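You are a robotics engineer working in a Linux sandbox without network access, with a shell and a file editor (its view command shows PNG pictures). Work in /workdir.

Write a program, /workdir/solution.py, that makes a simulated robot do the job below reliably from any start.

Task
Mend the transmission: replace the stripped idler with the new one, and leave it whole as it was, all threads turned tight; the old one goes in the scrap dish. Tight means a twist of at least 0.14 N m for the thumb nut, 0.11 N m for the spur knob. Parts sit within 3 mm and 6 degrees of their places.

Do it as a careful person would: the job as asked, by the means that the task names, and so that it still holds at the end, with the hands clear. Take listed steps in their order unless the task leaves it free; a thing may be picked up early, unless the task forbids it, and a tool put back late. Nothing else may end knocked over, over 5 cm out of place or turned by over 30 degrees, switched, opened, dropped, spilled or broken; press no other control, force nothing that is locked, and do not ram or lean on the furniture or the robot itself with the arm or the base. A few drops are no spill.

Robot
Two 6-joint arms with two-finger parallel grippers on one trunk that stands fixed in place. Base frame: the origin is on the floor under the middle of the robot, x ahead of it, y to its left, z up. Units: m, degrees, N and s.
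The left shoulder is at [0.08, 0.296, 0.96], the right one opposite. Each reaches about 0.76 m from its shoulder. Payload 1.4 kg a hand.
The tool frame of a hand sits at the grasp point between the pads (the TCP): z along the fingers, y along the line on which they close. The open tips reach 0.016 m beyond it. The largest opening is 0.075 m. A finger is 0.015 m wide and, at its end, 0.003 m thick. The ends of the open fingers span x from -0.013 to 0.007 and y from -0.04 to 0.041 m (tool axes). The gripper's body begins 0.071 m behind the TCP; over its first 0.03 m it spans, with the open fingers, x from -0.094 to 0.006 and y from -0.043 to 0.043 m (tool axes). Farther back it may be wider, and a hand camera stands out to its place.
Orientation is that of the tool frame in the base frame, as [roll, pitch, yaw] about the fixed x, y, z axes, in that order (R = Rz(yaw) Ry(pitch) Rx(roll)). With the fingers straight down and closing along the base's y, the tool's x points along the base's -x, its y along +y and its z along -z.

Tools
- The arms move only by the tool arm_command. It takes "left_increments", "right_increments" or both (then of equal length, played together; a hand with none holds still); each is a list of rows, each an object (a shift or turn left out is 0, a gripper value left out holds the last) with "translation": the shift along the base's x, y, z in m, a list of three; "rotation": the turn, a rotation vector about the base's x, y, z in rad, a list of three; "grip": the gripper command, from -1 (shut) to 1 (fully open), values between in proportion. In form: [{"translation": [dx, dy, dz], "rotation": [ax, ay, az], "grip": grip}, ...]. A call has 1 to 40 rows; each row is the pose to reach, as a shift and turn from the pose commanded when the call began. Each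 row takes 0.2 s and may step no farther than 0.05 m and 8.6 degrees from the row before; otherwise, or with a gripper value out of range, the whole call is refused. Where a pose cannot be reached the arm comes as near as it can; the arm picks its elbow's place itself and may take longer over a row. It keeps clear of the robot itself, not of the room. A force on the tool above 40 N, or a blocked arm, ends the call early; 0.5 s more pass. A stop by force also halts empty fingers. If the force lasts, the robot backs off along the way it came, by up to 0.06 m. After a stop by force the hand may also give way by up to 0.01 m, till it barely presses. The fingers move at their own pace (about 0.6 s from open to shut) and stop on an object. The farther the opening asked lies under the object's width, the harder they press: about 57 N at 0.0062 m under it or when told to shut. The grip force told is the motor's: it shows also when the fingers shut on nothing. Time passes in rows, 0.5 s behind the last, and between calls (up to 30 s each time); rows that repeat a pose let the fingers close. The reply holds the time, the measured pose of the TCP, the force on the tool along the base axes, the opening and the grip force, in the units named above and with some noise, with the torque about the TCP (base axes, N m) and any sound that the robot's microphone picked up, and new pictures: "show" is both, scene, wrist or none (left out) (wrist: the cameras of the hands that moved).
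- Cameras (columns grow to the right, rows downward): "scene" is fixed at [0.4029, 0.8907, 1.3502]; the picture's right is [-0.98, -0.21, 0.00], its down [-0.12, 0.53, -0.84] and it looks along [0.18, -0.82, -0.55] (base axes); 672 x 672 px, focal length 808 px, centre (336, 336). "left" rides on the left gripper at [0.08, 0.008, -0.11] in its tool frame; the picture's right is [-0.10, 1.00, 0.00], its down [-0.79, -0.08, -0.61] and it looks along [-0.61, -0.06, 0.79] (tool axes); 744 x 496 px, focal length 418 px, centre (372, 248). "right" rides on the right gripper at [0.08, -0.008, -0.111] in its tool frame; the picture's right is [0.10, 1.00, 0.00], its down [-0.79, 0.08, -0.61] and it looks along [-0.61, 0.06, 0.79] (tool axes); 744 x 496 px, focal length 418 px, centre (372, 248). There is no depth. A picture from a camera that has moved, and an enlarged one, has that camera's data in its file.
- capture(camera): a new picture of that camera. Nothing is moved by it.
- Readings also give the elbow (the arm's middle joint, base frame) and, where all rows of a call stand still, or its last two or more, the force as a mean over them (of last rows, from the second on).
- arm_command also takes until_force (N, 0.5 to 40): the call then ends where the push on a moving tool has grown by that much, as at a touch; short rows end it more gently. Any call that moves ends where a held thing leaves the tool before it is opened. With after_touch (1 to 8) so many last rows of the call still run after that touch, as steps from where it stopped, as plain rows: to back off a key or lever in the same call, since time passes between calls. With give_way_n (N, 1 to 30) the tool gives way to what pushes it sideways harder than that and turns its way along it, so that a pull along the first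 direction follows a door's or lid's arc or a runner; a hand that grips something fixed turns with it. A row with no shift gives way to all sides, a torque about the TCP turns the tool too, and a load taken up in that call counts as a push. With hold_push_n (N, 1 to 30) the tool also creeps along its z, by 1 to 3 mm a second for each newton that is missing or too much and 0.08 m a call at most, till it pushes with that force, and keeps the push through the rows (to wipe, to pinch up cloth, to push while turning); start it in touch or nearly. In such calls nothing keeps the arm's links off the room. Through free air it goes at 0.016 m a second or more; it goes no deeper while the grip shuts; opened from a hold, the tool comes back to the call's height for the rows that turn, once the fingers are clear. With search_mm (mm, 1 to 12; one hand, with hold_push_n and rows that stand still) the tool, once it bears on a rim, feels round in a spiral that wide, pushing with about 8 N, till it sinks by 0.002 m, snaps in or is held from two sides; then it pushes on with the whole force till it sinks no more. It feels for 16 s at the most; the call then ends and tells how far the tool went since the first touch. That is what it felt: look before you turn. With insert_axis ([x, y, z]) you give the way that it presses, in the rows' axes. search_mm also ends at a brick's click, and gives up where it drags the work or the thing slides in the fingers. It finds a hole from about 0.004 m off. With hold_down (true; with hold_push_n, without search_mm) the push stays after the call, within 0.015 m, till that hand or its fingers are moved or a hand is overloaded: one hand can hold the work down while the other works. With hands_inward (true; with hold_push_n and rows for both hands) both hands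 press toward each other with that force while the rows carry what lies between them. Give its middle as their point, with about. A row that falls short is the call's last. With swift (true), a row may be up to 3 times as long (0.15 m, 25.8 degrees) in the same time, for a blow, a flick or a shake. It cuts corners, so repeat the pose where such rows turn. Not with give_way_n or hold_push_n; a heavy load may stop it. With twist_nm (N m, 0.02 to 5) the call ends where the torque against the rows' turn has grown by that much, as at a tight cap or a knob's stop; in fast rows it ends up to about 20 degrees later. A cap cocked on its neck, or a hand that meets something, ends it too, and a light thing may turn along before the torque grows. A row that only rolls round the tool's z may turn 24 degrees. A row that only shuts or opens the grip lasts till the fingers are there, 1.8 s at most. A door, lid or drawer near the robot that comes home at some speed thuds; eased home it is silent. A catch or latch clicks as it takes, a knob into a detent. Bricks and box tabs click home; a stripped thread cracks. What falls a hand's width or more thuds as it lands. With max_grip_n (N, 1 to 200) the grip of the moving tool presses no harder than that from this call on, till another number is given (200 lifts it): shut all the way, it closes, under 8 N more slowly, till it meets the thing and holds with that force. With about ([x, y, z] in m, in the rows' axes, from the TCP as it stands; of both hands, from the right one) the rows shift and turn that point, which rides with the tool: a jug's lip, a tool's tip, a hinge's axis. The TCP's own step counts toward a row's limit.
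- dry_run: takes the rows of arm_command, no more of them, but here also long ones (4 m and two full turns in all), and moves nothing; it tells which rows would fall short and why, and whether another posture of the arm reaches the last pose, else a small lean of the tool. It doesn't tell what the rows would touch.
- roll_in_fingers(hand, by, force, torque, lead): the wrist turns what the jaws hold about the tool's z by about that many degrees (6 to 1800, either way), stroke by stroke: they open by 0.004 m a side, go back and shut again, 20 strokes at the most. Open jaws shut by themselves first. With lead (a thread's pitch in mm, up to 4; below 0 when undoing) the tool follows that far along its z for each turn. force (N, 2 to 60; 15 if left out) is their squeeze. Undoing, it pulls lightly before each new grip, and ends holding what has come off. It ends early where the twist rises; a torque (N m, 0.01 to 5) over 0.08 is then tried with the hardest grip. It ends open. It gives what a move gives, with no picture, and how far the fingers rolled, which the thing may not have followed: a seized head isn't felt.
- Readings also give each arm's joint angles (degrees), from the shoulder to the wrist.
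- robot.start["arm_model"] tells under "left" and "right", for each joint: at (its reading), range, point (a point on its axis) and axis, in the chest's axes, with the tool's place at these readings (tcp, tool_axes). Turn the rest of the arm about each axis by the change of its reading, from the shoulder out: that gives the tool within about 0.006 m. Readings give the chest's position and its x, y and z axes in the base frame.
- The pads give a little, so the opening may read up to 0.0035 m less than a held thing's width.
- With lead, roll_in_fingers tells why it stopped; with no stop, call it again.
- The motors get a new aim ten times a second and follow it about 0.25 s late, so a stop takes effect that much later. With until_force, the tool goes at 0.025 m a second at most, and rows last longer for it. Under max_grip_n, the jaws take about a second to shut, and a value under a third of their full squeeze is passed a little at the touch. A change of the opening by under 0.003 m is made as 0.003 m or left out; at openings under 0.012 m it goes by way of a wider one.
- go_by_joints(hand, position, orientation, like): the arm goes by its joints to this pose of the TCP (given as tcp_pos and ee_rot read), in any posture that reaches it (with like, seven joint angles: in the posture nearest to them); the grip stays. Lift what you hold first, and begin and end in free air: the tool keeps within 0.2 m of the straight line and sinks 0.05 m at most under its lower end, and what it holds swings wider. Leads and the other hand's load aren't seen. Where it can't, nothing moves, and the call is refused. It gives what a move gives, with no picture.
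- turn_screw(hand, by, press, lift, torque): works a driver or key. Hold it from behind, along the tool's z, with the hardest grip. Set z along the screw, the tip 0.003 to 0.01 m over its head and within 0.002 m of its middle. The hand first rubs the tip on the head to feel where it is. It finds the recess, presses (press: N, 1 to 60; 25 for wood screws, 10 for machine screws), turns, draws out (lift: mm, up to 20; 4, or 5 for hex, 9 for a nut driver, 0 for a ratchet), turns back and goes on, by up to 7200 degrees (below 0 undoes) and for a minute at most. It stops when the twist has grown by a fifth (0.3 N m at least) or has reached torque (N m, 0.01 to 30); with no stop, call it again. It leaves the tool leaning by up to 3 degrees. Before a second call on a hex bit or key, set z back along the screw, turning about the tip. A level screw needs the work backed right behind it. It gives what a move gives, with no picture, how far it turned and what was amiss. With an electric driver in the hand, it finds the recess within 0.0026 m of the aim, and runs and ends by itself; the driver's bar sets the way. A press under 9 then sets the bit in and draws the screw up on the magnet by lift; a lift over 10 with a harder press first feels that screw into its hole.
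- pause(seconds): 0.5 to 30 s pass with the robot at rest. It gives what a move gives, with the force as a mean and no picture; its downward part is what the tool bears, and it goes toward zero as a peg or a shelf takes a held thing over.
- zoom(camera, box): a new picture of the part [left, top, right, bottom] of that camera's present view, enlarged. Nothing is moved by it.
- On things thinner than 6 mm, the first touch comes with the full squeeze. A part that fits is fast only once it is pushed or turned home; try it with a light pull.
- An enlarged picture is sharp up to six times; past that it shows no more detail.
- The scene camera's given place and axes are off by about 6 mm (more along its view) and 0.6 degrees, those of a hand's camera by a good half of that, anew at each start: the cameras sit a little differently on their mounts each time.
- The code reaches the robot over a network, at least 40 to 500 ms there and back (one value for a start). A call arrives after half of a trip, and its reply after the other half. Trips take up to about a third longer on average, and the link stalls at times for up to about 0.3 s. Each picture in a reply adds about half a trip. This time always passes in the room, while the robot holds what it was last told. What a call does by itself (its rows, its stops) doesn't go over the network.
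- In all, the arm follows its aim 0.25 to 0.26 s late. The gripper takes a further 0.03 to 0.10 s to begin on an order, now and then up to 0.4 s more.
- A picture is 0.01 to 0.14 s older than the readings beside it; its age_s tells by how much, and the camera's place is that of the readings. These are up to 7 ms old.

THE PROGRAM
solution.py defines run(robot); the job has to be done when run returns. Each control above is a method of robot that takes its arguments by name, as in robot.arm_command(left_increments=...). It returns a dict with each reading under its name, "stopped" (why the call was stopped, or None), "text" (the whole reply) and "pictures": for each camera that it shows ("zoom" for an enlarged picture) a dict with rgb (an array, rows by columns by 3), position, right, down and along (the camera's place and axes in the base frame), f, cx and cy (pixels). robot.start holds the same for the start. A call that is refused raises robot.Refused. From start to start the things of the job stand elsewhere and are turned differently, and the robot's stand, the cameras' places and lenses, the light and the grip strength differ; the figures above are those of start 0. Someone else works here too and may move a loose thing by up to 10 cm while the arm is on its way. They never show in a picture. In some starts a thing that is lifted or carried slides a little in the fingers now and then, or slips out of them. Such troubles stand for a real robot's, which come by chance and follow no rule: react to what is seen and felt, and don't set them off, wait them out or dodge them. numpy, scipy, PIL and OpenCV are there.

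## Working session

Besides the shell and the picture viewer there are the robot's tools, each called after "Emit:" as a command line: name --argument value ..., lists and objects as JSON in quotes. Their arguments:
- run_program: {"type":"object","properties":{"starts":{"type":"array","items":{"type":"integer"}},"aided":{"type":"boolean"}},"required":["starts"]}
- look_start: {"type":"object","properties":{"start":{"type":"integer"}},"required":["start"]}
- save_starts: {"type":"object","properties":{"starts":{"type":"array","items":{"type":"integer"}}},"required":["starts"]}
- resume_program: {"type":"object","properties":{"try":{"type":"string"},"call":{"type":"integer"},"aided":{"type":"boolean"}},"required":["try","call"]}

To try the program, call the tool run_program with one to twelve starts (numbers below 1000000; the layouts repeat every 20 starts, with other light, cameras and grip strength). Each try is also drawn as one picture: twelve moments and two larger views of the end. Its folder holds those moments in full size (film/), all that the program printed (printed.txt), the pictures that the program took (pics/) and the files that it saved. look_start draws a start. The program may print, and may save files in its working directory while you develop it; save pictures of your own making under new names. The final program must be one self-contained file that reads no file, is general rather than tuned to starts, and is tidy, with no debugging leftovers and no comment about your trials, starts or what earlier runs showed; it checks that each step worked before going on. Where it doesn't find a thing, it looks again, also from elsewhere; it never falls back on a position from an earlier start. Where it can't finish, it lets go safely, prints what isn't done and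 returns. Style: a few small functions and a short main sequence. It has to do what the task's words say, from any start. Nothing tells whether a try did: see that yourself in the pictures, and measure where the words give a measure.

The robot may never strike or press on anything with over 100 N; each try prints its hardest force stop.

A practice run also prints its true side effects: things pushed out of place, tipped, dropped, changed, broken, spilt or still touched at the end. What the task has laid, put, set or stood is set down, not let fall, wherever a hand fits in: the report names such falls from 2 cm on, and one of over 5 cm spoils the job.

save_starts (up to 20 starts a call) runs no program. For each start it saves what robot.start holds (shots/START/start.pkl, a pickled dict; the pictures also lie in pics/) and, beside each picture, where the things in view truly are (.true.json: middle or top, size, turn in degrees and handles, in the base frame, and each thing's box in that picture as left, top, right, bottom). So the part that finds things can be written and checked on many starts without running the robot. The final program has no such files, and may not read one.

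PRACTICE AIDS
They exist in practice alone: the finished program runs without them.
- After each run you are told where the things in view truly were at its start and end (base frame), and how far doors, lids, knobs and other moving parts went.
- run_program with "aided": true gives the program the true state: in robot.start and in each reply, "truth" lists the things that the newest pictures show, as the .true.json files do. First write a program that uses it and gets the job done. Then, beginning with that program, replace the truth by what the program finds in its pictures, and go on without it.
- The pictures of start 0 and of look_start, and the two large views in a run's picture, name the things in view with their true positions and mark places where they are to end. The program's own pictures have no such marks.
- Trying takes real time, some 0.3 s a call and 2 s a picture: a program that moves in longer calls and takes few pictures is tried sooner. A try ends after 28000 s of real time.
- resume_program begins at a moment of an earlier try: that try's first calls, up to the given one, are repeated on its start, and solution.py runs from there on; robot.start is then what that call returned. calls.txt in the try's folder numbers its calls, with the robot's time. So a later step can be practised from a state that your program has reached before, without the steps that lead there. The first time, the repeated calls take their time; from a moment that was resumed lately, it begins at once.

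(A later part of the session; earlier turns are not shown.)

```bash
cd /workdir; cat dev/things.py; for s in 60 61 63 64 67; do echo "=== $s"; grep -nE "across|hollow|MISHAP|grip cover|body grip|turn over" runs/052_start$s/log.txt | cut -c1-220 | tail -22; done
```

```text
# ---------------------------------------------------------------- the things

SHAFT = [disc(0, 30, radius, 24, top, SHINY, sides=12, sharp=False) for radius, top in ((7.5, 49), (5.5, 59), (3, 73))]
BASE = [block(0, -2, 45.7, 103.7, 0, 7.5, GREY, WOOD), block(0, -5, 39.5, 26.6, 9, 15.8, RED),
        block(0, -5, 27.2, 52.7, 9.3, 24.5, BLACK, radius=6.5), block(0, 0, 9.7, 79.6, 9.3, 24.5, BLACK),
        *(mark(35 * a, 93 * b - 2, 1.5, 10.8, HOLE, sides=12) for a, b in SIGNS),
        *(disc(0, y, 3, 24, 56, SHINY, sides=12, sharp=False) for y in (70, -70)), *SHAFT,
        disc(0, -29, 23, 22, 32.2, BRASS, sides=16, sharp=False),
        disc(0, -29, 10, 32, 41.2, BRASS, sides=12, sharp=False)]
HEXAGON = [mark(0, 0, 9.4, 13.97), mark(0, 0, 6.08, 14, sides=6)]


class Thing:
    """A shape about the middle of its foot, and the pose in which it was last seen or left."""
    oblong, fitted, dropped, place = False, False, False, None

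    def __init__(self, name):
        self.name, self.corners = name, np.vstack([solid.corners() for solid in self.solids])
        self.radius, self.height = norm(self.corners[:, :2], axis=1).max(), self.corners[:, 2].max()

    def placed(self):
        return [solid.placed(self.place) for solid in self.solids]


class Dish(Thing):
    colour, oblong, solids = RED, True, [block(0, 0, 45, 60, 0, 25, RED, radius=8)]


class Part(Thing):
    """A part of the transmission.

    detail: its shape from close by; likeness: the share of these edges that has to show;
    period: the turn after which it fits again; tilts: the slants at which it can lie after a fall;
    grasp: the pads' place above its foot; width, opening: of the jaws, shut on it and open about it;
    post: the height at which its foot meets what it slides onto; rock: how far it is turned to and fro on the way;
    yaws: the hand's yaws that have room at its seat; twist: what it is tightened with (N m), if it has a thread.
    """
    likeness, teeth, period, twist, rock, yaws, tilts = 0.5, 0, 0, 0, 7, range(-90, 46, 15), (90,)

    def __init__(self, name, y, z, fitted=True, angle=0):
        super().__init__(name)
        self.seat = pose(np.array([0, y, z]) * MM) @ spin(angle)
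        self.fitted, self.place = fitted, self.seat if fitted else None
        body = self.solids[0].corners()
        self.middle, self.girth = body.mean(0), np.ptp(body[:, 0])


class Knob(Part):
    colour, twist, post, grasp, width, opening = RED, 0.22, 73 * MM, 8 * MM * Z, 22.6 * MM, 37 * MM
    solids = [disc(0, 0, 11.6, 0, 12.3, RED), disc(0, 0, 8.4, 12.3, 14, RED), mark(0, 0, 2.7, -0.1, HOLE)]
    detail = [mark(0, 0, 11.3, 12.5), mark(0, 0, 8.4, 14)]


class Spur(Part):
    colour, teeth, post, grasp, width, opening = BLUE, 45, 59 * MM, 13 * MM * Z, 17.3 * MM, 32 * MM
    period, yaws, tilts = 60, (-60,), ()
    solids = [disc(0, 0, 22.5, 0, 6, BLUE), disc(0, 0, 10, 6, 14, BLUE)]
    detail = [*gear(45, 6, BLUE), disc(0, 0, 10, 6, 13.5, BLUE, sharp=False), HEXAGON[0]]


class Nut(Part):
    colour, twist, post, grasp, width, opening = WHITE, 0.2, 56 * MM, 10.5 * MM * Z, 18.7 * MM, 33 * MM
    tilts = (90, 50)
    solids = [disc(0, 0, 9.4, 4.3, 14.9, WHITE, WOOD), disc(0, 0, 6.6, 0, 4.3, WOOD),
              *(mark(0, 0, 3.25, z, HOLE) for z in (-0.1, 15))]
    detail = [mark(0, 0, 9.25, 14.97), mark(0, 0, 3.25, 15)]


class Cover(Part):
    colour, post, grasp, width, opening = BLACK, 56 * MM, 13 * MM * Z, 54.6 * MM, 69 * MM
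    oblong, period, rock, yaws, tilts = True, 360, 2, (-90,), ()
    solids = detail = [block(0, -5, 27.2, 52.7, 0.5, 20.1, BLACK, radius=6.5),
                       block(0, 63.6, 9.7, 16, 0.5, 21, BLACK), block(0, -68.6, 9.7, 11, 0.5, 21, BLACK)]
    inside = np.array([(x, y, 20) for x in (-20, 20) for y in range(-45, 36, 4)]) * MM
    ears = np.array([(x, y, 21) for x in (-5, 0, 5) for y in (52, 56, 60, 64, -61, -64)]) * MM


class Idler(Part):
    teeth, post, grasp, width, opening = 28, 39 * MM, 17.5 * MM * Z, 14 * MM, 22 * MM
    period, rock, yaws, tilts = 360 / 28, 4, (-87,), (90, 125)

    def __init__(self, name, colour, fitted, likeness):
        self.colour, self.likeness = colour, likeness
        self.solids = [disc(0, 0, 14.2, 0, 10, colour), disc(0, 0, 7.5, 10, 18.9, colour),
                       *(mark(0, 0, 3.1, z, HOLE) for z in (-0.1, 19))]
        self.detail = [*gear(28, 10, colour), disc(0, 0, 7.5, 10, 18.4, colour, sharp=False),
                       mark(0, 0, 5.54, 18.97), mark(0, 0, 3.1, 19)]
        super().__init__(name, 7, 22.2, fitted, self.period / 2)


def make_parts():
    return [Knob('spur knob', 30, 63), Spur('spur gear', 30, 49), Nut('left thumb nut', 70, 46),
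            Nut('right thumb nut', -70, 46), Cover('cover', 0, 25),
            Idler('stripped idler', BRASS, True, 0.35), Idler('new idler', WHITE, False, 0.5)]
=== 60
181:[418] hollow 70.8
182:[418] turn over cover left 16.2 20 20
185:[428] body grip | l t892 pads [-105.3  200.     9.1] lag [-2.   0.8 -0.8] 0.1 F [-0.7  0.7  1.6] Tz 0.02 w 54.3 sq 44.3
187:[434] across 0.7 [13.7  6.2 -6.6  0.   0.5 -1.1] err [ 6.5 -2.5 -2.7] yaw -123.0 tilt 92
188:[438] grip cover | r t914 pads [ -63.3 -206.   245.9] lag [ 1.  -5.  -3.9] -0.7 F [-0.6 -4.2  0.3] Tz 0.22 w 19.8 sq 45.0
190:[441] MISHAP the fingers missed the cover | l t929 pads [-174.2   13.9  254. ] lag [-3.1  0.9 -4.3] -0.1 F [-4.3  1.1 -2.8] Tz -0.01 w 54.3 sq 43.7
205:[468] hollow 67.8
206:[468] turn over cover left 14.6 20 20
209:[478] body grip | l t996 pads [-118.6  198.     7.4] lag [0.6 0.4 0.3] -0.0 F [1.3 0.9 0.9] Tz -0.02 w 54.3 sq 45.0
211:[484] across 0.8 [ 8.2  4.7 -6.   0.5  0.9 -0.8] err [ 7.3 -2.3 -2.3] yaw -122.0 tilt 92
212:[488] grip cover | r t1018 pads [ -69.2 -207.7  247.7] lag [ 1.5 -5.3 -4.1] -0.8 F [-2.7 -2.3  0.7] Tz 0.00 w 19.6 sq 44.9
214:[491] MISHAP the fingers missed the cover | l t1033 pads [-171.6   12.5  256.7] lag [-0.4 -0.2 -1.5] -0.3 F [-0.1 -1.6 -0.7] Tz 0.03 w 54.3 sq 44.9
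229:[515] hollow 67.3
230:[515] turn over cover left 14.5 20 20
233:[525] body grip | l t1093 pads [-103.2  213.8    7.1] lag [0.1 0.4 0.2] 0.1 F [0.2 0.2 0.5] Tz 0.03 w 54.3 sq 44.2
235:[531] across 0.8 [ 8.6  4.8 -7.2  0.8  1.1 -0.6] err [ 7.6 -2.6 -2.4] yaw -122.0 tilt 92
236:[535] grip cover | r t1114 pads [ -72.1 -204.4  247.5] lag [-0.2 -1.4 -2.7] 0.0 F [ 0.  -0.2  1.7] Tz 0.06 w 54.5 sq 44.7
238:[540] across 1.0 [-2.6 -2.3  6.  -1.7 -0.8  0.7] err [-0.3 -3.7  4.7] yaw -124.0 tilt 89
239:[544] grip cover | l t1127 pads [ -64.5 -180.4  260.7] lag [-0.4  1.2  0.7] -0.2 F [-0.8  0.7 -0.3] Tz -0.02 w 55.0 sq 45.9
252:[569] hollow 97.6
256:[575] grip cover | l t1197 pads [-104.   194.7   12.1] lag [1.2 1.2 1.4] 0.2 F [1.  0.2 1.1] Tz -0.03 w 54.5 sq 45.8
266:[596] MISHAP? no stance to fetch 0.2 0.2
=== 61
202:[428] hollow 95.2
206:[436] grip cover | l t970 pads [-44.1 228.4  11.9] lag [0.1 0.2 1.1] 0.2 F [-0.1 -0.2  0.6] Tz 0.00 w 54.6 sq 53.0
209:[442] across 0.9 [ 0.9 -1.2 -6.5  0.7  0.4  1.2] err [-1.6 -3.8 -2. ] yaw -127.0 tilt 87
210:[446] grip cover | r t990 pads [  44.4 -150.1  247.2] lag [-0.6 -2.1 -4.3] 0.0 F [ 0.4 -1.1  0.3] Tz 0.06 w 54.3 sq 52.7
212:[451] across 0.7 [ 5.8 -2.6  6.  -0.4 -0.4 -0.8] err [ -0.8 -13.8   4. ] yaw -129.0 tilt 91
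213:[455] grip cover | l t1005 pads [  77.5 -124.2  259.7] lag [-0.3  0.6  2.1] -0.1 F [-1.7  0.   0.4] Tz 0.00 w 54.8 sq 52.8
215:[462] MISHAP? not made out in hand cover
231:[497] hollow 52.6
232:[497] turn over cover left 18.3 10 10
235:[506] body grip | l t1091 pads [-109.9  244.2    7.9] lag [ 1.2 -0.5  0.2] 0.0 F [0.1 0.6 0.4] Tz -0.04 w 54.3 sq 52.7
237:[512] across 0.9 [-1.3 -4.4 -7.6  0.1  0.1 -0.5] err [-0.5 -2.8 -1.9] yaw -127.0 tilt 92
238:[516] grip cover | r t1112 pads [  43.3 -149.7  244.9] lag [-1.1 -5.6 -5.4] -0.5 F [-2.2 -3.2 -0.2] Tz 0.13 w 19.6 sq 53.1
240:[519] MISHAP the fingers missed the cover | l t1128 pads [-29.   86.7 255.7] lag [-1.4  0.4 -1.2] -0.2 F [-3.6  0.  -3.6] Tz -0.05 w 54.3 sq 52.7
254:[544] hollow 64.9
255:[544] turn over cover left -0.4 20 20
258:[552] body grip | l t1184 pads [ 61.1 209.8   9.4] lag [1.1 0.4 1. ] -0.1 F [0.9 0.  1.3] Tz -0.03 w 54.3 sq 53.3
260:[558] across 0.9 [ 1.4 -2.3 -7.5  0.6 -0.   0.3] err [-1.2 -2.6 -1.7] yaw -127.0 tilt 93
261:[562] grip cover | r t1206 pads [  46.6 -145.8  247.5] lag [-0.4 -1.3 -4. ] 0.0 F [-1.  -0.9  0.2] Tz 0.05 w 54.3 sq 52.7
263:[567] across 0.9 [-3.1  3.5  8.9 -0.2 -0.7 -0.1] err [-5.4  0.7  5.7] yaw -128.0 tilt 89
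264:[571] grip cover | l t1221 pads [  63.4 -109.9  263.2] lag [-0.9 -0.2  1.6] -0.1 F [-1.   1.3 -0.3] Tz -0.03 w 54.3 sq 52.2
275:[596] hollow 92.3
279:[603] grip cover | l t1280 pads [ 88.2 291.   13.2] lag [ 2.  -1.1  2.9] -0.1 F [-1.2 -1.6  1.6] Tz 0.00 w 54.3 sq 52.9
=== 63
133:[290] grip cover | l t663 pads [-0.4 -1.  36.5] lag [ 1.7 -0.1  1.2] -0.1 F [-1.2  0.5  0. ] Tz -0.04 w 54.5 sq 49.9
147:[323] grip cover | l t700 pads [-88.1 217.   11.5] lag [-0.1 -0.3  0.9] 0.2 F [-0.1  0.7 -1. ] Tz -0.05 w 54.5 sq 50.2
150:[329] across 0.8 [ 1.3 -1.5 -2.5 -0.4 -1.  -0.5] err [ 0.3 -4.5  0.4] yaw -124.0 tilt 88
151:[333] grip cover | r t720 pads [ -32.5 -235.1  250.3] lag [-0.  -5.7 -3.4] -0.8 F [-2.5 -3.3  0.6] Tz 0.07 w 19.5 sq 49.7
153:[336] MISHAP the fingers missed the cover | l t735 pads [-119.1    2.1  256.9] lag [-0.1  1.7 -1. ] -0.1 F [ 3.9 -1.1  0.8] Tz -0.04 w 54.5 sq 49.6
171:[369] hollow 96.5
180:[383] grip cover | l t817 pads [-18.7 191.    9.3] lag [0.2 0.  0.8] 0.1 F [-0.3 -0.1  0.5] Tz 0.02 w 54.5 sq 49.9
183:[389] across 0.8 [ 4.   0.1 -1.5 -0.1 -1.2 -0.2] err [ 0.2 -5.5  0.2] yaw -124.0 tilt 88
184:[393] grip cover | r t836 pads [ -30.2 -229.7  251.3] lag [-0.6 -1.8 -3.3] -0.2 F [-0.7  0.3  0.1] Tz 0.00 w 54.5 sq 49.7
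186:[398] across 0.8 [-0.6 -5.3  3.9 -0.3  1.6  3. ] err [-4.5 -7.2  2. ] yaw -124.0 tilt 91
187:[402] grip cover | l t850 pads [ -10.1 -205.5  256.9] lag [0.5 1.  1.8] 0.0 F [-0.4  0.2  1.5] Tz -0.04 w 55.0 sq 50.4
205:[439] hollow 69.0
206:[439] turn over cover left 18.1 20 20
209:[448] body grip | l t940 pads [-98.4 259.3   7.6] lag [ 1.1 -0.5  0.3] -0.1 F [1.4 0.2 0.6] Tz -0.02 w 54.2 sq 50.1
211:[454] across 0.9 [ 2.6  0.9 -3.5  0.2 -1.3 -0.9] err [-1.1 -5.8  0.5] yaw -124.0 tilt 92
212:[457] grip cover | r t960 pads [ -34.1 -228.3  250.2] lag [-0.5 -2.4 -5.6] -0.1 F [-1.6 -1.   0.5] Tz 0.05 w 54.5 sq 49.3
214:[462] across 1.0 [ 5.1  8.1  2.8 -0.8  1.2 -1.2] err [-3.7 -4.5  2.6] yaw -126.0 tilt 89
215:[466] grip cover | l t974 pads [  -9.4 -188.1  259.8] lag [0.6 0.7 0.7] 0.1 F [-1.3  0.9 -0.3] Tz -0.03 w 55.0 sq 49.7
228:[491] hollow 97.0
232:[500] grip cover | l t1051 pads [-104.   208.3    9.3] lag [1.9 0.6 1.6] -0.2 F [1.1 1.2 1.1] Tz -0.01 w 54.5 sq 49.2
242:[521] MISHAP? no stance to fetch 0.2 0.2
=== 64
133:[288] grip cover | l t692 pads [ 0.5  0.1 38.3] lag [ 0.2 -0.8  1.2] -0.0 F [-0.3 -0.9  0.8] Tz 0.01 w 54.5 sq 50.5
149:[323] grip cover | l t743 pads [-29.7 213.3  13.7] lag [ 0.4  0.2 -0.2] 0.1 F [0.9 0.2 1.3] Tz 0.03 w 54.5 sq 50.0
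152:[329] across 0.8 [  7.2   1.7 -10.1   0.5   1.1   1.3] err [ 4.9 -0.2 -5.5] yaw -123.0 tilt 89
153:[333] grip cover | r t763 pads [  98.6 -127.3  237.2] lag [-0.2 -1.1 -2.9] -0.0 F [-0.3 -0.8  0.1] Tz 0.07 w 54.5 sq 50.0
155:[338] across 0.6 [-8.9 -0.9  7.6 -1.1  0.1 -2.4] err [-5.7 -0.2  3.2] yaw -125.0 tilt 91
156:[341] grip cover | l t778 pads [ 103.1 -104.   252.4] lag [-1.   0.6 -0.8] -0.2 F [-0.4  1.3  1. ] Tz -0.09 w 54.1 sq 50.2
176:[383] hollow 50.2
177:[383] turn over cover left 0.7 20 20
180:[394] body grip | l t884 pads [-53.9 229.7   9.2] lag [ 1.6 -0.9  0.6] -0.0 F [ 0.8 -0.1  0.9] Tz 0.03 w 54.5 sq 49.9
182:[400] across 0.8 [  4.   -0.6 -10.2  -0.1   0.7   0.1] err [ 5.1 -0.2 -6.9] yaw -124.0 tilt 92
183:[404] grip cover | r t906 pads [  97.1 -129.6  236.9] lag [ 1.2 -6.5 -5. ] -1.0 F [-2.1 -1.8 -0.5] Tz 0.07 w 19.5 sq 50.6
185:[407] MISHAP the fingers missed the cover | l t922 pads [  7.4  98.8 248.1] lag [-0.8 -1.  -1.9] -0.2 F [ 3.3 -1.4  0.9] Tz -0.04 w 54.5 sq 49.8
199:[430] hollow 69.8
200:[430] turn over cover left 44.6 20 20
203:[437] body grip | l t982 pads [-101.4  247.     9. ] lag [ 0.1 -0.8  0.3] -0.2 F [0.4 0.2 1.9] Tz -0.01 w 54.5 sq 49.5
205:[443] across 0.8 [  5.4  -0.3 -11.6   0.1   0.7  -0.1] err [ 5.6 -0.1 -6.5] yaw -124.0 tilt 92
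206:[447] grip cover | r t1005 pads [  95.9 -124.6  236.6] lag [-0.7 -1.5 -3.9] 0.1 F [ 0.6 -1.3  0.4] Tz 0.07 w 54.5 sq 49.7
208:[452] across 1.0 [-4.7  1.1  9.7 -1.2 -0.9 -0.1] err [-1.5  2.2  4.8] yaw -125.0 tilt 89
209:[456] grip cover | l t1021 pads [104.5 -97.4 257. ] lag [-0.6 -0.4  1.7] -0.0 F [-0.6  0.6 -0.2] Tz -0.04 w 54.5 sq 49.7
222:[480] hollow 96.8
226:[489] grip cover | l t1104 pads [-29.1 214.8  14.6] lag [-0.   0.1  0.3] -0.2 F [-0.2 -0.9  0.3] Tz 0.04 w 54.5 sq 49.8
=== 67
139:[282] grip cover | l t710 pads [-0.2  0.6 37.7] lag [0.5 1.2 0.6] -0.0 F [-0.3 -0.2  1. ] Tz 0.03 w 54.2 sq 54.6
153:[318] grip cover | l t766 pads [-13.6 215.4  14.5] lag [-0.4  0.4 -0.1] 0.1 F [ 1.2  0.3 -0.2] Tz -0.01 w 54.6 sq 53.8
156:[324] across 0.8 [  8.3  -7.4 -16.1   0.2   0.9  -1.5] err [ 8.6 -4.8 -7.3] yaw -125.0 tilt 88
157:[328] grip cover | r t786 pads [ 142.3 -191.7  233.2] lag [ 0.8 -6.4 -5.3] -1.0 F [-2.7 -2.8  0.2] Tz 0.09 w 19.6 sq 53.8
159:[331] MISHAP the fingers missed the cover | l t802 pads [ 45.4  50.9 253.1] lag [-1.3  0.2 -0.1] -0.1 F [-7.1  0.4 -4.5] Tz 0.04 w 54.6 sq 54.1
177:[368] hollow 96.2
181:[377] grip cover | l t890 pads [-41.7 260.7  15.9] lag [-0.2  0.5  1.1] 0.1 F [ 0.7 -0.5  0.8] Tz 0.00 w 54.2 sq 54.0
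184:[383] across 0.6 [ 10.4  -4.7 -15.6  -1.3   1.4  -1.1] err [ 8.7 -4.3 -5.9] yaw -124.0 tilt 88
185:[386] grip cover | r t910 pads [ 140.5 -184.6  233.9] lag [-1.3 -0.4 -4. ] 0.0 F [-0.8 -0.6  0.6] Tz 0.06 w 54.2 sq 54.0
187:[391] across 0.7 [ 0.8  2.3 14.8 -2.   0.9 -0.2] err [-1.1 -9.3  7.9] yaw -124.0 tilt 91
188:[395] grip cover | l t927 pads [ 155.3 -149.3  266.9] lag [-1.   0.5  2. ] -0.2 F [-0.8  0.7  0.3] Tz -0.02 w 54.2 sq 53.9
190:[402] MISHAP? not made out in hand cover
205:[434] hollow 74.3
206:[434] turn over cover left 60.6 20 20
209:[442] body grip | l t1020 pads [-74.8 257.1  11. ] lag [1.5 0.2 0.6] -0.0 F [-0.1 -0.8  2.1] Tz -0.03 w 54.2 sq 53.9
211:[448] across 0.9 [ 10.1  -6.7 -16.5  -0.4   0.7  -4.3] err [ 9.6 -4.6 -8.6] yaw -125.0 tilt 92
212:[452] grip cover | r t1044 pads [ 140.7 -178.8  234.4] lag [-1.  -0.8 -2.7] 0.1 F [1.5 0.  0.1] Tz 0.04 w 54.2 sq 53.7
214:[457] across 0.9 [-7.5  5.8 17.9 -0.7 -1.3  1.3] err [-1.7  2.7  8.2] yaw -121.0 tilt 89
215:[460] grip cover | l t1059 pads [ 139.8 -136.6  268.2] lag [-0.6  1.5  0.9] -0.2 F [-0.2  0.6 -0.4] Tz -0.01 w 54.2 sq 54.3
227:[485] hollow 95.0
236:[496] grip cover | l t1145 pads [ 69.9 200.6  16.9] lag [0.7 0.3 3.1] 0.2 F [0.9 0.3 0.7] Tz 0.04 w 54.2 sq 53.9
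245:[516] MISHAP? no stance to fetch 0.2 0.2
```

```bash
cd /workdir; sed -n 176,192p runs/052_start60/log.txt | cut -c1-240; ls runs/052_start60/pics | tail -120 | tr '\n' ' '; cat dev/sheet.py; cat dev/trace.py
```

```text
[415] #53 n3 f418 share 0.47 d [-12.3   5.5 -15.8] [-2.4  2.8 -5.5]
[416] #54 n3 f418 share 0.52 d [-21.2 -26.5 -11.6] [ 3.2  5.8 -5.7]
[417] #55 n3 f418 share 0.32 d [ 23.1 -23.9  25.2] [ 1.1 -5.  -1.1]
[417] fits [-106.5  200.2   11.7] 1 120; [-106.9  200.1   12.2] 1 119; [-106.8  200.2   12.2] 1 118; [-114.2  197.3   15.8] 7 81; [-114.3  197.3   15.9] 7 79;
[417] found cover [-111.5  198.7    1.5] 106.2 1.1 err [ 0.7 -1.2  2. ] yaw 16.0 tilt 180
[418] hollow 70.8
[418] turn over cover left 16.2 20 20
[420] #56 n3 f418 share 0.82 d [ 1.3 -0.1 -1.6] [-0.1  1.1 -0.3]
[420] close up [-105.1  200.1   10. ] 178.0 97.0 err [ 2.  -1.3 -0. ] yaw 16.0 tilt 180
[428] body grip | l t892 pads [-105.3  200.     9.1] lag [-2.   0.8 -0.8] 0.1 F [-0.7  0.7  1.6] Tz 0.02 w 54.3 sq 44.3
[434] #57 n3 f418 share 0.75 d [13.6  5.9 -6.8] [ 0.   0.5 -1.1]
[434] across 0.7 [13.7  6.2 -6.6  0.   0.5 -1.1] err [ 6.5 -2.5 -2.7] yaw -123.0 tilt 92
[438] grip cover | r t914 pads [ -63.3 -206.   245.9] lag [ 1.  -5.  -3.9] -0.7 F [-0.6 -4.2  0.3] Tz 0.22 w 19.8 sq 45.0
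Trouble: the fingers missed the cover
[441] MISHAP the fingers missed the cover | l t929 pads [-174.2   13.9  254. ] lag [-3.1  0.9 -4.3] -0.1 F [-4.3  1.1 -2.8] Tz -0.01 w 54.3 sq 43.7
   truth top gear [ 0. 30. 40.] -91.0 0; output gear [  0. -29.  31.] -90.0 0; idler [  -1. -166.    9.] 127.0 0; transmission cover [-187.   22.  248.] -27.0 179; spur gear [-105.  -11.    7.] -46.0 0; thumb nut [-91.  95.   7.] -16.0 0; t
[445] == recovered
440_zoom.json 440_zoom.png 441_left.json 441_left.png 452_scene.json 452_scene.png 454_left.json 454_left.png 455_zoom.json 455_zoom.png 457_left.json 457_left.png 458_zoom.json 458_zoom.png 460_left.json 460_left.png 461_zoom.json 461_zoom.png 463_left.json 463_left.png 464_zoom.json 464_zoom.png 465_zoom.json 465_zoom.png 466_zoom.json 466_zoom.png 467_zoom.json 467_zoom.png 468_zoom.json 468_zoom.png 471_zoom.json 471_zoom.png 485_right.json 485_right.png 494_left.json 494_left.png 495_scene.json 495_scene.png 499_zoom.json 499_zoom.png 500_left.json 500_left.png 515_left.json 515_left.png 516_zoom.json 516_zoom.png 517_zoom.json 517_zoom.png 518_zoom.json 518_zoom.png 519_zoom.json 519_zoom.png 520_zoom.json 520_zoom.png 523_zoom.json 523_zoom.png 537_right.json 537_right.png 545_left.json 545_left.png 546_scene.json 546_scene.png 550_zoom.json 550_zoom.png 551_left.json 551_left.png 563_left.json 563_left.png 564_zoom.json 564_zoom.png 565_zoom.json 565_zoom.png 566_zoom.json 566_zoom.png 567_zoom.json 567_zoom.png 568_zoom.json 568_zoom.png 570_zoom.json 570_zoom.png 585_right.json 585_right.png 590_right.json 590_right.png 594_left.json 594_left.png 599_left.json 599_left.png 606_zoom.json 606_zoom.png 607_left.json 607_left.png 619_left.json 619_left.png 620_zoom.json 620_zoom.png 621_zoom.json 621_zoom.png 622_zoom.json 622_zoom.png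 623_zoom.json 623_zoom.png 624_zoom.json 624_zoom.png 626_zoom.json 626_zoom.png 633_zoom.json 633_zoom.png 634_left.json 634_left.png 646_scene.json 646_scene.png 654_zoom.json 654_zoom.png 662_zoom.json 662_zoom.png 663_left.json 663_left.png 674_scene.json 674_scene.png import sys
from PIL import Image, ImageDraw
d,cols,w=sys.argv[1],int(sys.argv[2]),int(sys.argv[3]); names=sys.argv[4:]
import glob
h=w*2//3; rows=-(-len(names)//cols); S=Image.new('RGB',(cols*w,rows*h))
for i,n in enumerate(names):
    im=Image.open(glob.glob(f'{d}/pics/{n}_*.png')[0]).convert('RGB').resize((w,h)); ImageDraw.Draw(im).text((4,4),n,fill=(255,255,0)); S.paste(im,(i%cols*w,i//cols*h))
S.save('/workdir/sheet.png')


# ---- development aids
import pickle, base64, zlib, time
np.set_printoptions(precision=1,suppress=True,linewidth=200)
TR=[]; NCALL=[0]; STEP=[0]; SPY=[None]; RESUME=None
def trace(kind,**k):
    if k['ground']==SHINY and TR and TR[-1]['call']==NCALL[0]:
        if k['share']>TR[-1]['share']: TR[-1].update(view=k['view'],share=k['share'])
        return
    p=k.pop('picture'); k['png']=cv2.imencode('.png',p.rgb[...,::-1])[1]; k['free']=cv2.imencode('.png',p.free)[1]; k['cam']=(p.f,p.centre,p.pose)
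    k['solids']=[dict(s.__dict__) for s in k['solids']]
    k['kind']=kind;k['call']=NCALL[0];k['step']=STEP[0];TR.append(k)
    g=min(k['guesses'],key=lambda g:norm(turn_of(p.pose@k['view']@inv(g)))); c=k['pivot']
    print(f"[{NCALL[0]}] #{len(TR)-1} n{len(k['solids'])} f{p.f:.0f} share {k['share']:.2f} d",(apply(p.pose@k['view'],c)-apply(g,c))*1e3,np.degrees(turn_of(p.pose@k['view']@inv(g))))
class Spy:
    def __init__(s,r): s.r=r; s.start=r.start; s.Refused=r.Refused; s.log=[]; s.truth={}; s.marks=[]; s.see(r.start)
    def see(s,o):
        if o.get('truth'): s.last=o['truth']
        for t in o.get('truth') or []:
            if 'cover' in t['name'] and 'origin' not in s.truth: s.truth['origin']=np.array([*t['centre'][:2],0.74])
    def __getattr__(s,n):
        f=getattr(s.r,n)
        def g(**k):
            o=f(**k); NCALL[0]+=1; s.see(o)
            s.log.append((NCALL[0],n,k,{a:b for a,b in o.items() if a not in('pictures',)}))
            if o.get('stopped'): print(f'[{NCALL[0]}] STOPPED',o['stopped'])
            for l in o['text'].split('\n'):
                if n not in ('zoom','capture','dry_run') and not l.startswith(('t:','left_','right_','left joints','right joints','chest','stop')): print(f'[{NCALL[0]}] text:',l[:300])
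            return o
        return g
def say(*a,arm=None):
    a=[round(float(x),1) if isinstance(x,(float,np.floating)) else x for x in a]
    if arm is not None:
        r=arm.reply; c=gap(arm.aim,arm.tool); s=arm.side
        a+=[f'| {s[0]} t{r["t"]:.0f} pads',apply(arm.tool,GRASP)*1e3,'lag',c[:3]*1e3,f'{np.degrees(c[5]):.1f} F',np.array(r[s+'_wrist_force']),f'Tz {arm.twist:.2f} w {arm.width*1e3:.1f} sq {r[s+"_grasp_force"]}']
    print(f'[{NCALL[0]}]',*a)
def err(_,thing,place=None):
    s=SPY[0]; place=thing.place if place is None else place
    if 'origin' not in s.truth: return ''
    key={'new idler':'idler','cover':'transmission cover'}.get(thing.name,'thumb nut' if 'nut' in thing.name else thing.name)
    c=apply(place,thing.height/2*Z)
    ts=sorted([t for t in s.last if t['name']==key],key=lambda t:norm(t['centre']-s.truth['origin']-c))
    if not ts: return 'no truth'
    return f"err {(c-(ts[0]['centre']-s.truth['origin']))*1e3} yaw {ts[0]['yaw']} tilt {ts[0]['tilt']}"
def truths(*names):
    s=SPY[0]
    if 'origin' in s.truth: print('   truth',*[f"{t['name']} {(t['centre']-s.truth['origin'])*1e3} {t['yaw']} {t['tilt']};" for t in s.last if 'centre' in t and any(n in t['name'] for n in names)])
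def checkpoint(bench,name):
    s=SPY[0]; things=[*bench.parts,bench.dish]
    arms=[{**{k:v for k,v in vars(a).items() if k not in('robot','part','reply')},'part':a.part and things.index(a.part),'reply':{k:v for k,v in a.reply.items() if k not in('pictures','arm_model')}} for a in bench.arms]
    state=dict(arms=arms,things=[{k:v for k,v in vars(t).items() if k in('fitted','place','seat','dropped')} for t in things],bare=bench.bare,active=bench.arms.index(bench.active),step=STEP[0],call=NCALL[0],truth=s.truth)
    s.marks.append((name,NCALL[0],STEP[0],pickle.dumps(state))); print(f'[{NCALL[0]}] == {name}')
def skip(bench,k):
    if RESUME and k<RESUME['step']: return True
    STEP[0]=k; checkpoint(bench,f'step {k}'); return False
_run,_Bench=run,Bench
def Bench(robot):
    if not RESUME: return _Bench(robot)
    b=_Bench.__new__(_Bench); b.parts,b.dish=make_parts(),Dish('scrap dish'); things=[*b.parts,b.dish]
    for t,d in zip(things,RESUME['things']): vars(t).update(d)
    b.arms=[]
    for d in RESUME['arms']:
        a=Arm.__new__(Arm); vars(a).update(d); a.robot=robot; a.part=None if d['part'] is None else things[d['part']]; b.arms.append(a)
    b.left,b.right=b.arms; b.bare=RESUME['bare']; b.active=b.arms[RESUME['active']]; NCALL[0]=RESUME['call']; robot.truth=RESUME['truth']; robot.last=[]
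    return b
def run(robot):
    s=SPY[0]=Spy(robot)
    import sys,io,traceback
    out=sys.stdout; sys.stdout=io.StringIO()
    try: _run(s)
    except Exception: traceback.print_exc(file=sys.stdout); print('FAILED at step',STEP[0])
    finally:
        txt=sys.stdout.getvalue(); sys.stdout=out; open('log.txt','w').write(txt)
        pickle.dump((TR,s.log,s.marks),open('trace.pkl','wb'))
        print('\n'.join(l.split('|')[0][:100] for l in txt.split('\n') if any(w in l for w in ('MISHAP','FAILED','Error','text:')))[-700:])
```

```bash
cd /workdir; for s in 62 65 66 68 69 70 71; do echo "=== $s"; grep -nE "across|hollow|MISHAP|grip cover|body grip|turn over" runs/052_start$s/log.txt | cut -c1-200 | tail -22; done
```

```text
=== 62
135:[345] grip cover | l t689 pads [-0.2  0.9 36. ] lag [0.6 1.4 3.6] -0.0 F [0.1 0.6 0.5] Tz 0.01 w 54.6 sq 51.0
150:[380] grip cover | l t733 pads [-29.5 215.9  12.7] lag [0.7 0.4 3.3] -0.1 F [ 1.  -0.8  1. ] Tz 0.04 w 54.4 sq 50.9
153:[386] across 0.8 [ 5.4 -3.8 -3.7 -0.4 -0.2 -0.6] err [ 6.1 -4.1 -0.4] yaw -127.0 tilt 88
154:[389] grip cover | r t750 pads [ -47.6 -157.2  248.8] lag [-0.2 -0.9 -2.9] 0.0 F [-0.4 -0.6  0. ] Tz 0.10 w 54.2 sq 51.0
156:[394] across 0.8 [-4.1  0.5  5.9 -0.3  0.7  3.5] err [-0.6 -2.6  2.8] yaw -125.0 tilt 91
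157:[398] grip cover | l t764 pads [ -29.9 -124.2  257.8] lag [-1.7  0.6  2. ] -0.4 F [-0.8  0.2  0.7] Tz -0.04 w 54.4 sq 50.8
176:[439] hollow 65.8
177:[439] turn over cover left 0.7 20 20
180:[448] body grip | l t866 pads [-25.5 216.    8.7] lag [-0.7  1.4  0.3] -0.0 F [0.6 0.  0.2] Tz 0.01 w 54.2 sq 51.1
182:[454] across 0.9 [ 6.2 -2.4 -4.  -0.4  0.1 -1.3] err [ 6.2 -3.8 -0.8] yaw -127.0 tilt 92
183:[457] grip cover | r t885 pads [ -49.2 -151.9  247.9] lag [-1.  -1.5 -3. ] 0.1 F [-0.2 -1.1  0.5] Tz 0.11 w 54.4 sq 50.6
185:[462] across 0.9 [-4.2  3.6  6.4 -0.5  0.6  0.7] err [-1.1 -0.3  3.6] yaw -125.0 tilt 89
186:[466] grip cover | l t898 pads [ -36.5 -113.8  258.4] lag [-1.6  1.5  1.9] -0.2 F [-0.4  0.1  0. ] Tz -0.04 w 54.4 sq 50.9
199:[492] hollow 96.7
203:[501] grip cover | l t977 pads [-59.8 229.2  11.4] lag [0.4 1.5 4. ] -0.0 F [0.7 0.  2.8] Tz 0.02 w 54.4 sq 51.1
213:[526] MISHAP? no stance to fetch 0.2 0.2
=== 65
140:[310] grip cover | l t724 pads [-0.3 -0.7 37. ] lag [-0.2  1.1  2.2] 0.1 F [1.1 0.6 1. ] Tz -0.01 w 54.5 sq 49.4
154:[342] grip cover | l t766 pads [-105.6  216.4   13.7] lag [-0.1  0.4  2.5] 0.0 F [-0.9 -0.3  1.2] Tz -0.02 w 54.5 sq 49.7
157:[348] across 0.8 [ 1.  -9.3 -9.  -1.5 -0.4 -1.3] err [ 4.4 -8.7 -6.7] yaw -125.0 tilt 89
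158:[351] grip cover | r t786 pads [  36.2 -295.   240.7] lag [-0.9 -0.8 -1.3] 0.1 F [-0.7 -1.6  0.7] Tz 0.07 w 54.7 sq 49.7
160:[356] across 0.7 [ 0.1 -0.9 13.1  0.1  0.6  2.8] err [ 4.3 -9.9  1. ] yaw -121.0 tilt 90
161:[360] grip cover | l t801 pads [  61.5 -257.5  261.5] lag [-1.9  1.7  2.8] -0.0 F [-0.5  1.   0.3] Tz -0.02 w 54.2 sq 49.8
163:[367] MISHAP? not made out in hand cover
178:[397] hollow 69.4
179:[397] turn over cover left 31.2 20 20
182:[399] MISHAP the cover does not show from close by | l t887 pads [-126.8  204.7   58.5] lag [-0.6  1.7  3.2] 0.2 F [0.6 1.1 2.7] Tz -0.03 w 69.4 sq 0.1
192:[411] hollow 68.4
193:[411] turn over cover left 33.0 20 20
196:[420] body grip | l t944 pads [-42.4 213.2   9.7] lag [0.7 0.1 0.7] -0.1 F [0.5 0.5 0.2] Tz 0.04 w 54.2 sq 50.0
198:[426] across 0.8 [ 2.  -8.8 -9.6 -1.1 -0.6 -2.2] err [  4.7 -10.3  -5.5] yaw -125.0 tilt 91
199:[429] grip cover | r t966 pads [  38.7 -288.4  238.7] lag [-0.3 -1.1 -3.6] -0.0 F [-0.7 -0.2  1.1] Tz 0.04 w 54.5 sq 50.1
201:[434] across 0.9 [-1.5 10.5 13.4  0.1  0.4  1.7] err [ 1.3 -0.1  2.7] yaw -121.0 tilt 90
202:[437] grip cover | l t980 pads [  54.3 -237.6  262.2] lag [-1.   0.3  0.6] -0.1 F [-0.4  1.1  1.3] Tz -0.03 w 54.5 sq 50.1
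216:[462] hollow 98.5
220:[468] grip cover | l t1064 pads [-152.7 -138.1   15.3] lag [ 0.6 -0.7  1.5] 0.0 F [0.8 0.5 2.6] Tz 0.00 w 54.5 sq 50.0
235:[495] MISHAP? no stance to fetch 0.2 0.2
=== 66
132:[289] grip cover | l t719 pads [-0.7  0.3 36.7] lag [-0.9  0.7  0.9] -0.0 F [-0.7  0.3  1.4] Tz 0.01 w 54.4 sq 55.0
147:[324] grip cover | l t773 pads [-103.7  214.8   13.4] lag [ 0.   1.  -0.1] -0.1 F [ 1.  -0.2  0.9] Tz 0.03 w 54.4 sq 54.9
150:[330] across 0.9 [ -1.9  -3.5 -11.2   0.    0.9  -0.5] err [-1.  -3.5 -7.6] yaw -125.0 tilt 89
151:[334] grip cover | r t794 pads [  69.6 -132.8  243.3] lag [-0.2 -1.1 -2. ] -0.0 F [ 0.4 -1.1 -0.3] Tz 0.08 w 54.4 sq 54.9
153:[339] across 0.7 [ 1.4 -2.4 11.  -0.4 -0.3  3.7] err [-0.1 -2.4  3. ] yaw -123.0 tilt 90
154:[343] grip cover | l t810 pads [  97.2 -105.9  262.3] lag [-1.2  1.4  0.6] -0.1 F [-1.2  0.8  1.1] Tz -0.04 w 54.4 sq 54.6
173:[385] hollow 46.5
174:[385] turn over cover left 44.9 20 20
177:[394] body grip | l t920 pads [-117.8  215.8    8.9] lag [-0.6  0.6  0.5] -0.2 F [-0.7  0.2  1.9] Tz 0.00 w 54.4 sq 54.6
179:[400] across 0.8 [ -0.2  -4.  -11.5   0.1   1.2  -0.9] err [-0.  -5.  -7.8] yaw -124.0 tilt 92
180:[404] grip cover | r t943 pads [  70.3 -127.4  242.1] lag [-1.  -1.7 -3. ] -0.2 F [ 0.3 -0.6  0.2] Tz 0.09 w 54.7 sq 54.7
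182:[409] across 0.9 [ 0.8  3.8 12.1 -0.8 -0.9  1.5] err [-0.6  1.8  3.2] yaw -123.0 tilt 89
183:[414] grip cover | l t960 pads [ 91.2 -91.4 263.9] lag [-2.5  1.4  0.9] -0.2 F [-0.7  0.4  0.1] Tz -0.04 w 54.4 sq 55.1
196:[438] hollow 98.2
200:[447] grip cover | l t1047 pads [-118.6  201.8   13.1] lag [-0.6  1.5 -0.3] 0.1 F [-0.3  0.2  0.1] Tz 0.01 w 54.4 sq 55.3
=== 68
150:[301] grip cover | l t721 pads [  0.2 290.3  13.8] lag [0.3 0.7 1.7] -0.1 F [2.2 0.9 1.8] Tz 0.02 w 54.5 sq 51.7
154:[303] MISHAP the left arm stopped in row 1 (left hand): the held thing left the tool; the commanded pose is now the measured one | l t723 pads [ -1.7 289.3  46.7] lag [0. 0. 0.] -0.0 F [ 1.   0.2 
167:[324] hollow 96.4
171:[334] grip cover | l t780 pads [ -0.5 283.3  15.3] lag [0.9 0.7 1.9] 0.1 F [-1.3  0.6  0.5] Tz 0.01 w 54.5 sq 52.3
174:[340] across 0.8 [-0.1 -4.3 -7.5  0.4  0.8 -0.5] err [-2.9 -2.3  0.7] yaw -126.0 tilt 88
175:[344] grip cover | r t801 pads [  59.9 -239.7  245.3] lag [ 1.  -2.8 -2.7] -0.0 F [-0.3 -1.2  0.2] Tz 0.00 w 54.3 sq 51.7
177:[349] across 0.8 [ 1.1  1.4  6.9 -1.3 -0.4  2.1] err [-1.5  0.9  8.4] yaw -123.0 tilt 91
178:[353] grip cover | l t817 pads [  87.9 -204.5  257. ] lag [-1.   1.1  0.8] -0.0 F [-1.8  0.7  0.2] Tz -0.01 w 54.5 sq 52.1
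195:[387] hollow 67.2
196:[387] turn over cover left 16.7 20 20
199:[396] body grip | l t900 pads [-10.4 291.1  11.1] lag [0.5 1.3 1.2] 0.0 F [0.6 1.1 1. ] Tz -0.04 w 54.3 sq 51.7
202:[397] MISHAP the left arm stopped in row 8 (left hand): the held thing left the tool; the commanded pose is now the measured one | l t903 pads [-12.4 289.9  83.9] lag [0. 0. 0.] -0.0 F [0.  0.2 0.
212:[409] hollow 70.1
213:[409] turn over cover left 22.0 20 20
216:[421] body grip | l t950 pads [-13.2 297.1  11.7] lag [-0.6 -0.7  0.8] -0.0 F [0.4 0.5 1.1] Tz 0.01 w 54.3 sq 51.8
218:[427] across 0.8 [ 0.8 -3.5 -5.3  0.3  0.2 -1.3] err [-2.7 -2.9  3.4] yaw -126.0 tilt 92
219:[432] grip cover | r t974 pads [  59.9 -233.3  243.3] lag [ 1.7 -3.  -5.3] -0.4 F [-0.5 -1.4  1.2] Tz 0.08 w 54.5 sq 52.0
221:[437] across 1.0 [-0.5  3.5  6.5 -1.5  0.1  0.6] err [-4.6  2.5  8.5] yaw -124.0 tilt 88
222:[440] grip cover | l t989 pads [  81.8 -198.   257.2] lag [-0.6  1.2  0.5] -0.0 F [0.2 1.3 1. ] Tz -0.04 w 54.7 sq 51.2
234:[464] hollow 96.0
238:[471] grip cover | l t1059 pads [-26.7 290.9  16.3] lag [1.2 1.4 2.7] -0.3 F [-2.8 -1.4  0.6] Tz 0.01 w 54.5 sq 51.9
247:[491] MISHAP? no stance to fetch 0.2 0.2
=== 69
133:[298] grip cover | l t663 pads [-0.3 -0.  38.1] lag [0.9 0.4 3.3] 0.3 F [ 0.3 -0.7  0.2] Tz 0.07 w 54.5 sq 45.6
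152:[336] grip cover | l t702 pads [ 12.2 217.7  12.5] lag [0.5 0.4 2.9] 0.1 F [-1.2 -0.4  0.9] Tz 0.01 w 54.5 sq 45.4
156:[338] MISHAP the left arm stopped in row 7 (left hand): the held thing left the tool; the commanded pose is now the measured one | l t705 pads [ -0.8  90.6 194.1] lag [0. 0. 0.] -0.0 F [ 0.7 -0.7 
177:[373] hollow 99.6
178:[373] turn over cover left 67.7 20 30
181:[383] body grip | l t832 pads [-36.3 141.2  16.4] lag [ 0.2 -0.3  0.3] -0.0 F [ 0.7  0.2 -0.1] Tz -0.02 w 55.4 sq 46.3
199:[409] hollow 96.8
203:[415] grip cover | l t890 pads [ 15.  215.1  12.4] lag [0.6 0.6 1.7] -0.0 F [0.8 0.8 0.8] Tz 0.03 w 54.5 sq 46.2
206:[421] across 0.8 [-0.4 -2.4 -7.1  0.1  1.1  1. ] err [-0.4  0.1 -4.2] yaw -124.0 tilt 87
207:[426] grip cover | r t910 pads [  73.3 -229.6  241.7] lag [-2.6  2.6 -4.6] 0.2 F [ 0.3 -1.3  0.5] Tz 0.08 w 54.8 sq 46.9
209:[431] across 0.7 [ 1.2 -4.5  5.7  0.4 -0.8 -1. ] err [ 1.3 -5.2  3.4] yaw -126.0 tilt 92
210:[435] grip cover | l t923 pads [  96.5 -204.1  251.4] lag [0.  2.  2.6] 0.1 F [0.5 0.9 0.1] Tz -0.04 w 54.5 sq 45.8
227:[469] hollow 66.9
228:[469] turn over cover left 17.1 20 20
231:[479] body grip | l t992 pads [-17.7 275.    9.1] lag [1.  1.4 0.5] -0.0 F [-4.6 -2.2  0.9] Tz -0.03 w 54.5 sq 45.5
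233:[485] across 0.8 [ 0.6 -2.9 -8.2  0.1  0.6  0.3] err [ 0.  -1.5 -2.7] yaw -124.0 tilt 93
234:[491] grip cover | r t1014 pads [  76.3 -225.4  240.4] lag [-3.3  1.  -6.7] 0.1 F [-0.8 -0.8  0.6] Tz 0.07 w 54.5 sq 46.3
236:[496] across 1.0 [-2.7  3.1  7.4 -0.5 -0.9 -0.4] err [-3.9  1.5  4.6] yaw -126.0 tilt 88
237:[500] grip cover | l t1027 pads [  90.5 -187.   253.1] lag [-1.3  0.1  0.9] -0.2 F [-3.   2.3  1.5] Tz 0.04 w 54.5 sq 45.2
255:[531] hollow 98.5
259:[537] grip cover | l t1090 pads [-104.8  260.7   11.7] lag [-0.5  0.5 -0. ] -0.2 F [0.5 0.1 1.7] Tz 0.02 w 54.5 sq 46.3
=== 70
135:[330] grip cover | l t706 pads [-1.2 -0.4 35.2] lag [-2.  -1.1 -2.1] 0.1 F [-1.4  0.3 -0.4] Tz -0.03 w 54.6 sq 47.8
151:[368] grip cover | l t754 pads [-29.2 216.   13.2] lag [-2.7  0.   0.5] 0.0 F [-0.7  0.2 -0.2] Tz -0.03 w 54.6 sq 46.9
155:[370] MISHAP the left arm stopped in row 4 (left hand): the held thing left the tool; the commanded pose is now the measured one | l t757 pads [-51.1 195.1 145.7] lag [0. 0. 0.] 0.0 F [-5.8  1.4 -
158:[373] MISHAP the cover is not in the fingers | l t759 pads [-51.  195.2 145.9] lag [0.1 0.2 0.2] -0.0 F [-1.1 -0.3 -1.3] Tz -0.04 w 0.0 sq 0.1
173:[401] hollow 101.4
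177:[411] grip cover | l t830 pads [-22.4 248.8  12.1] lag [ 0.5 -1.2  2.7] -0.1 F [ 1.  -0.4  2.1] Tz -0.01 w 54.6 sq 47.1
180:[417] across 0.9 [ 7.8 -4.3 -9.3 -0.3  0.7 -0.4] err [ 7.7 -4.3 -7. ] yaw -125.0 tilt 89
181:[421] grip cover | r t848 pads [-20.3 -91.1 240.8] lag [ 0.  -0.6 -2.3] 0.0 F [-0.4 -0.7  0.2] Tz 0.05 w 54.2 sq 46.7
183:[426] across 0.6 [-8.6  0.1  9.3 -0.3 -0.3 -0.8] err [-3.5 -4.4  2.2] yaw -124.0 tilt 90
184:[429] grip cover | l t862 pads [-11.3 -61.7 259.8] lag [0.3 1.2 0.7] -0.1 F [-0.7  0.4  0.8] Tz -0.03 w 54.2 sq 45.8
206:[476] hollow 60.0
207:[476] turn over cover left -29.8 20 20
210:[486] body grip | l t979 pads [-128.1 -101.9   11.2] lag [1.1 1.2 0.2] 0.4 F [-1.9  1.2 -1.1] Tz 0.07 w 54.2 sq 46.1
212:[492] across 0.8 [15.8 -6.8 -3.9 -1.  -0.5 -6.1] err [12.  -3.3 -3.4] yaw -129.0 tilt 91
213:[496] grip cover | r t1000 pads [-15.1 -89.7 244.4] lag [-0.1 -1.1 -1.6] 0.2 F [-0.1 -1.1  1.2] Tz 0.05 w 54.2 sq 46.4
215:[501] across 1.0 [-6.2  7.8  4.4 -0.1  0.5  1.5] err [3.1 3.4 1.2] yaw -120.0 tilt 89
216:[505] grip cover | l t1014 pads [-16.3 -45.6 254.9] lag [-0.5  0.7  0.7] -0.0 F [-0.6  0.6  0.9] Tz -0.07 w 54.6 sq 45.8
230:[531] hollow 98.4
234:[541] grip cover | l t1098 pads [-165.2 -156.9   12.3] lag [-1.2 -0.3  1.5] 0.0 F [ 0.2 -1.1  0.7] Tz 0.00 w 54.6 sq 46.7
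244:[564] MISHAP? no stance to fetch 0.2 0.2
=== 71
135:[334] grip cover | l t688 pads [-0.5 -0.2 37.6] lag [-0.3 -2.4  2.5] -0.1 F [ 0.2 -0.5  1. ] Tz 0.03 w 54.3 sq 55.4
149:[362] grip cover | l t719 pads [-29.1 213.   13.8] lag [ 0.6 -1.9  1.1] 0.2 F [-0.9 -0.9  0.5] Tz -0.01 w 54.3 sq 54.8
152:[368] across 0.9 [ 3.  -2.2 -3.9  1.1  0.6  0.4] err [ 1.2 -3.6  1.7] yaw -125.0 tilt 88
153:[372] grip cover | r t738 pads [ -86.6 -186.5  252.1] lag [-0.7 -1.2 -2.7] 0.2 F [ 0.9 -0.9 -0.3] Tz 0.06 w 54.3 sq 55.3
155:[377] across 0.7 [-1.5 -2.6  5.4 -1.6  0.1  3. ] err [-3.3 -3.6  7.3] yaw -125.0 tilt 91
156:[380] grip cover | l t751 pads [ -67.7 -161.2  260.3] lag [-0.6  0.1 -0.9] -0.0 F [-1.   1.4  0.6] Tz -0.03 w 54.9 sq 54.7
174:[413] hollow 67.7
175:[413] turn over cover left -0.2 20 20
178:[421] body grip | l t839 pads [-54.7 227.7  10.1] lag [0.8 0.2 0.7] 0.2 F [ 2.  -0.1  1.5] Tz -0.03 w 54.1 sq 54.7
180:[427] across 0.6 [14.9 -3.5 -4.6  0.4  0.6 -3.2] err [ 5.4 -4.6  1.4] yaw -130.0 tilt 92
181:[431] grip cover | r t859 pads [ -74.  -183.6  249.7] lag [-0.5 -0.9 -3.1] -0.1 F [-0.1  0.   0.3] Tz 0.05 w 54.6 sq 55.4
183:[436] across 1.0 [ 0.8 -3.   5.9 -1.7 -0.2  4. ] err [-3.3 -2.   6.4] yaw -120.0 tilt 89
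184:[439] grip cover | l t872 pads [ -68.9 -154.2  260.2] lag [ 0.1 -0.5 -1.4] -0.0 F [-0.3  0.8 -1.1] Tz 0.00 w 54.9 sq 55.2
197:[463] hollow 97.0
201:[471] grip cover | l t947 pads [-104.   243.1   12.5] lag [ 1.  -1.1  0.2] -0.1 F [ 0.9 -0.3  0.4] Tz -0.01 w 54.3 sq 54.5
220:[501] MISHAP? no stance to fetch 0.2 0.2
```

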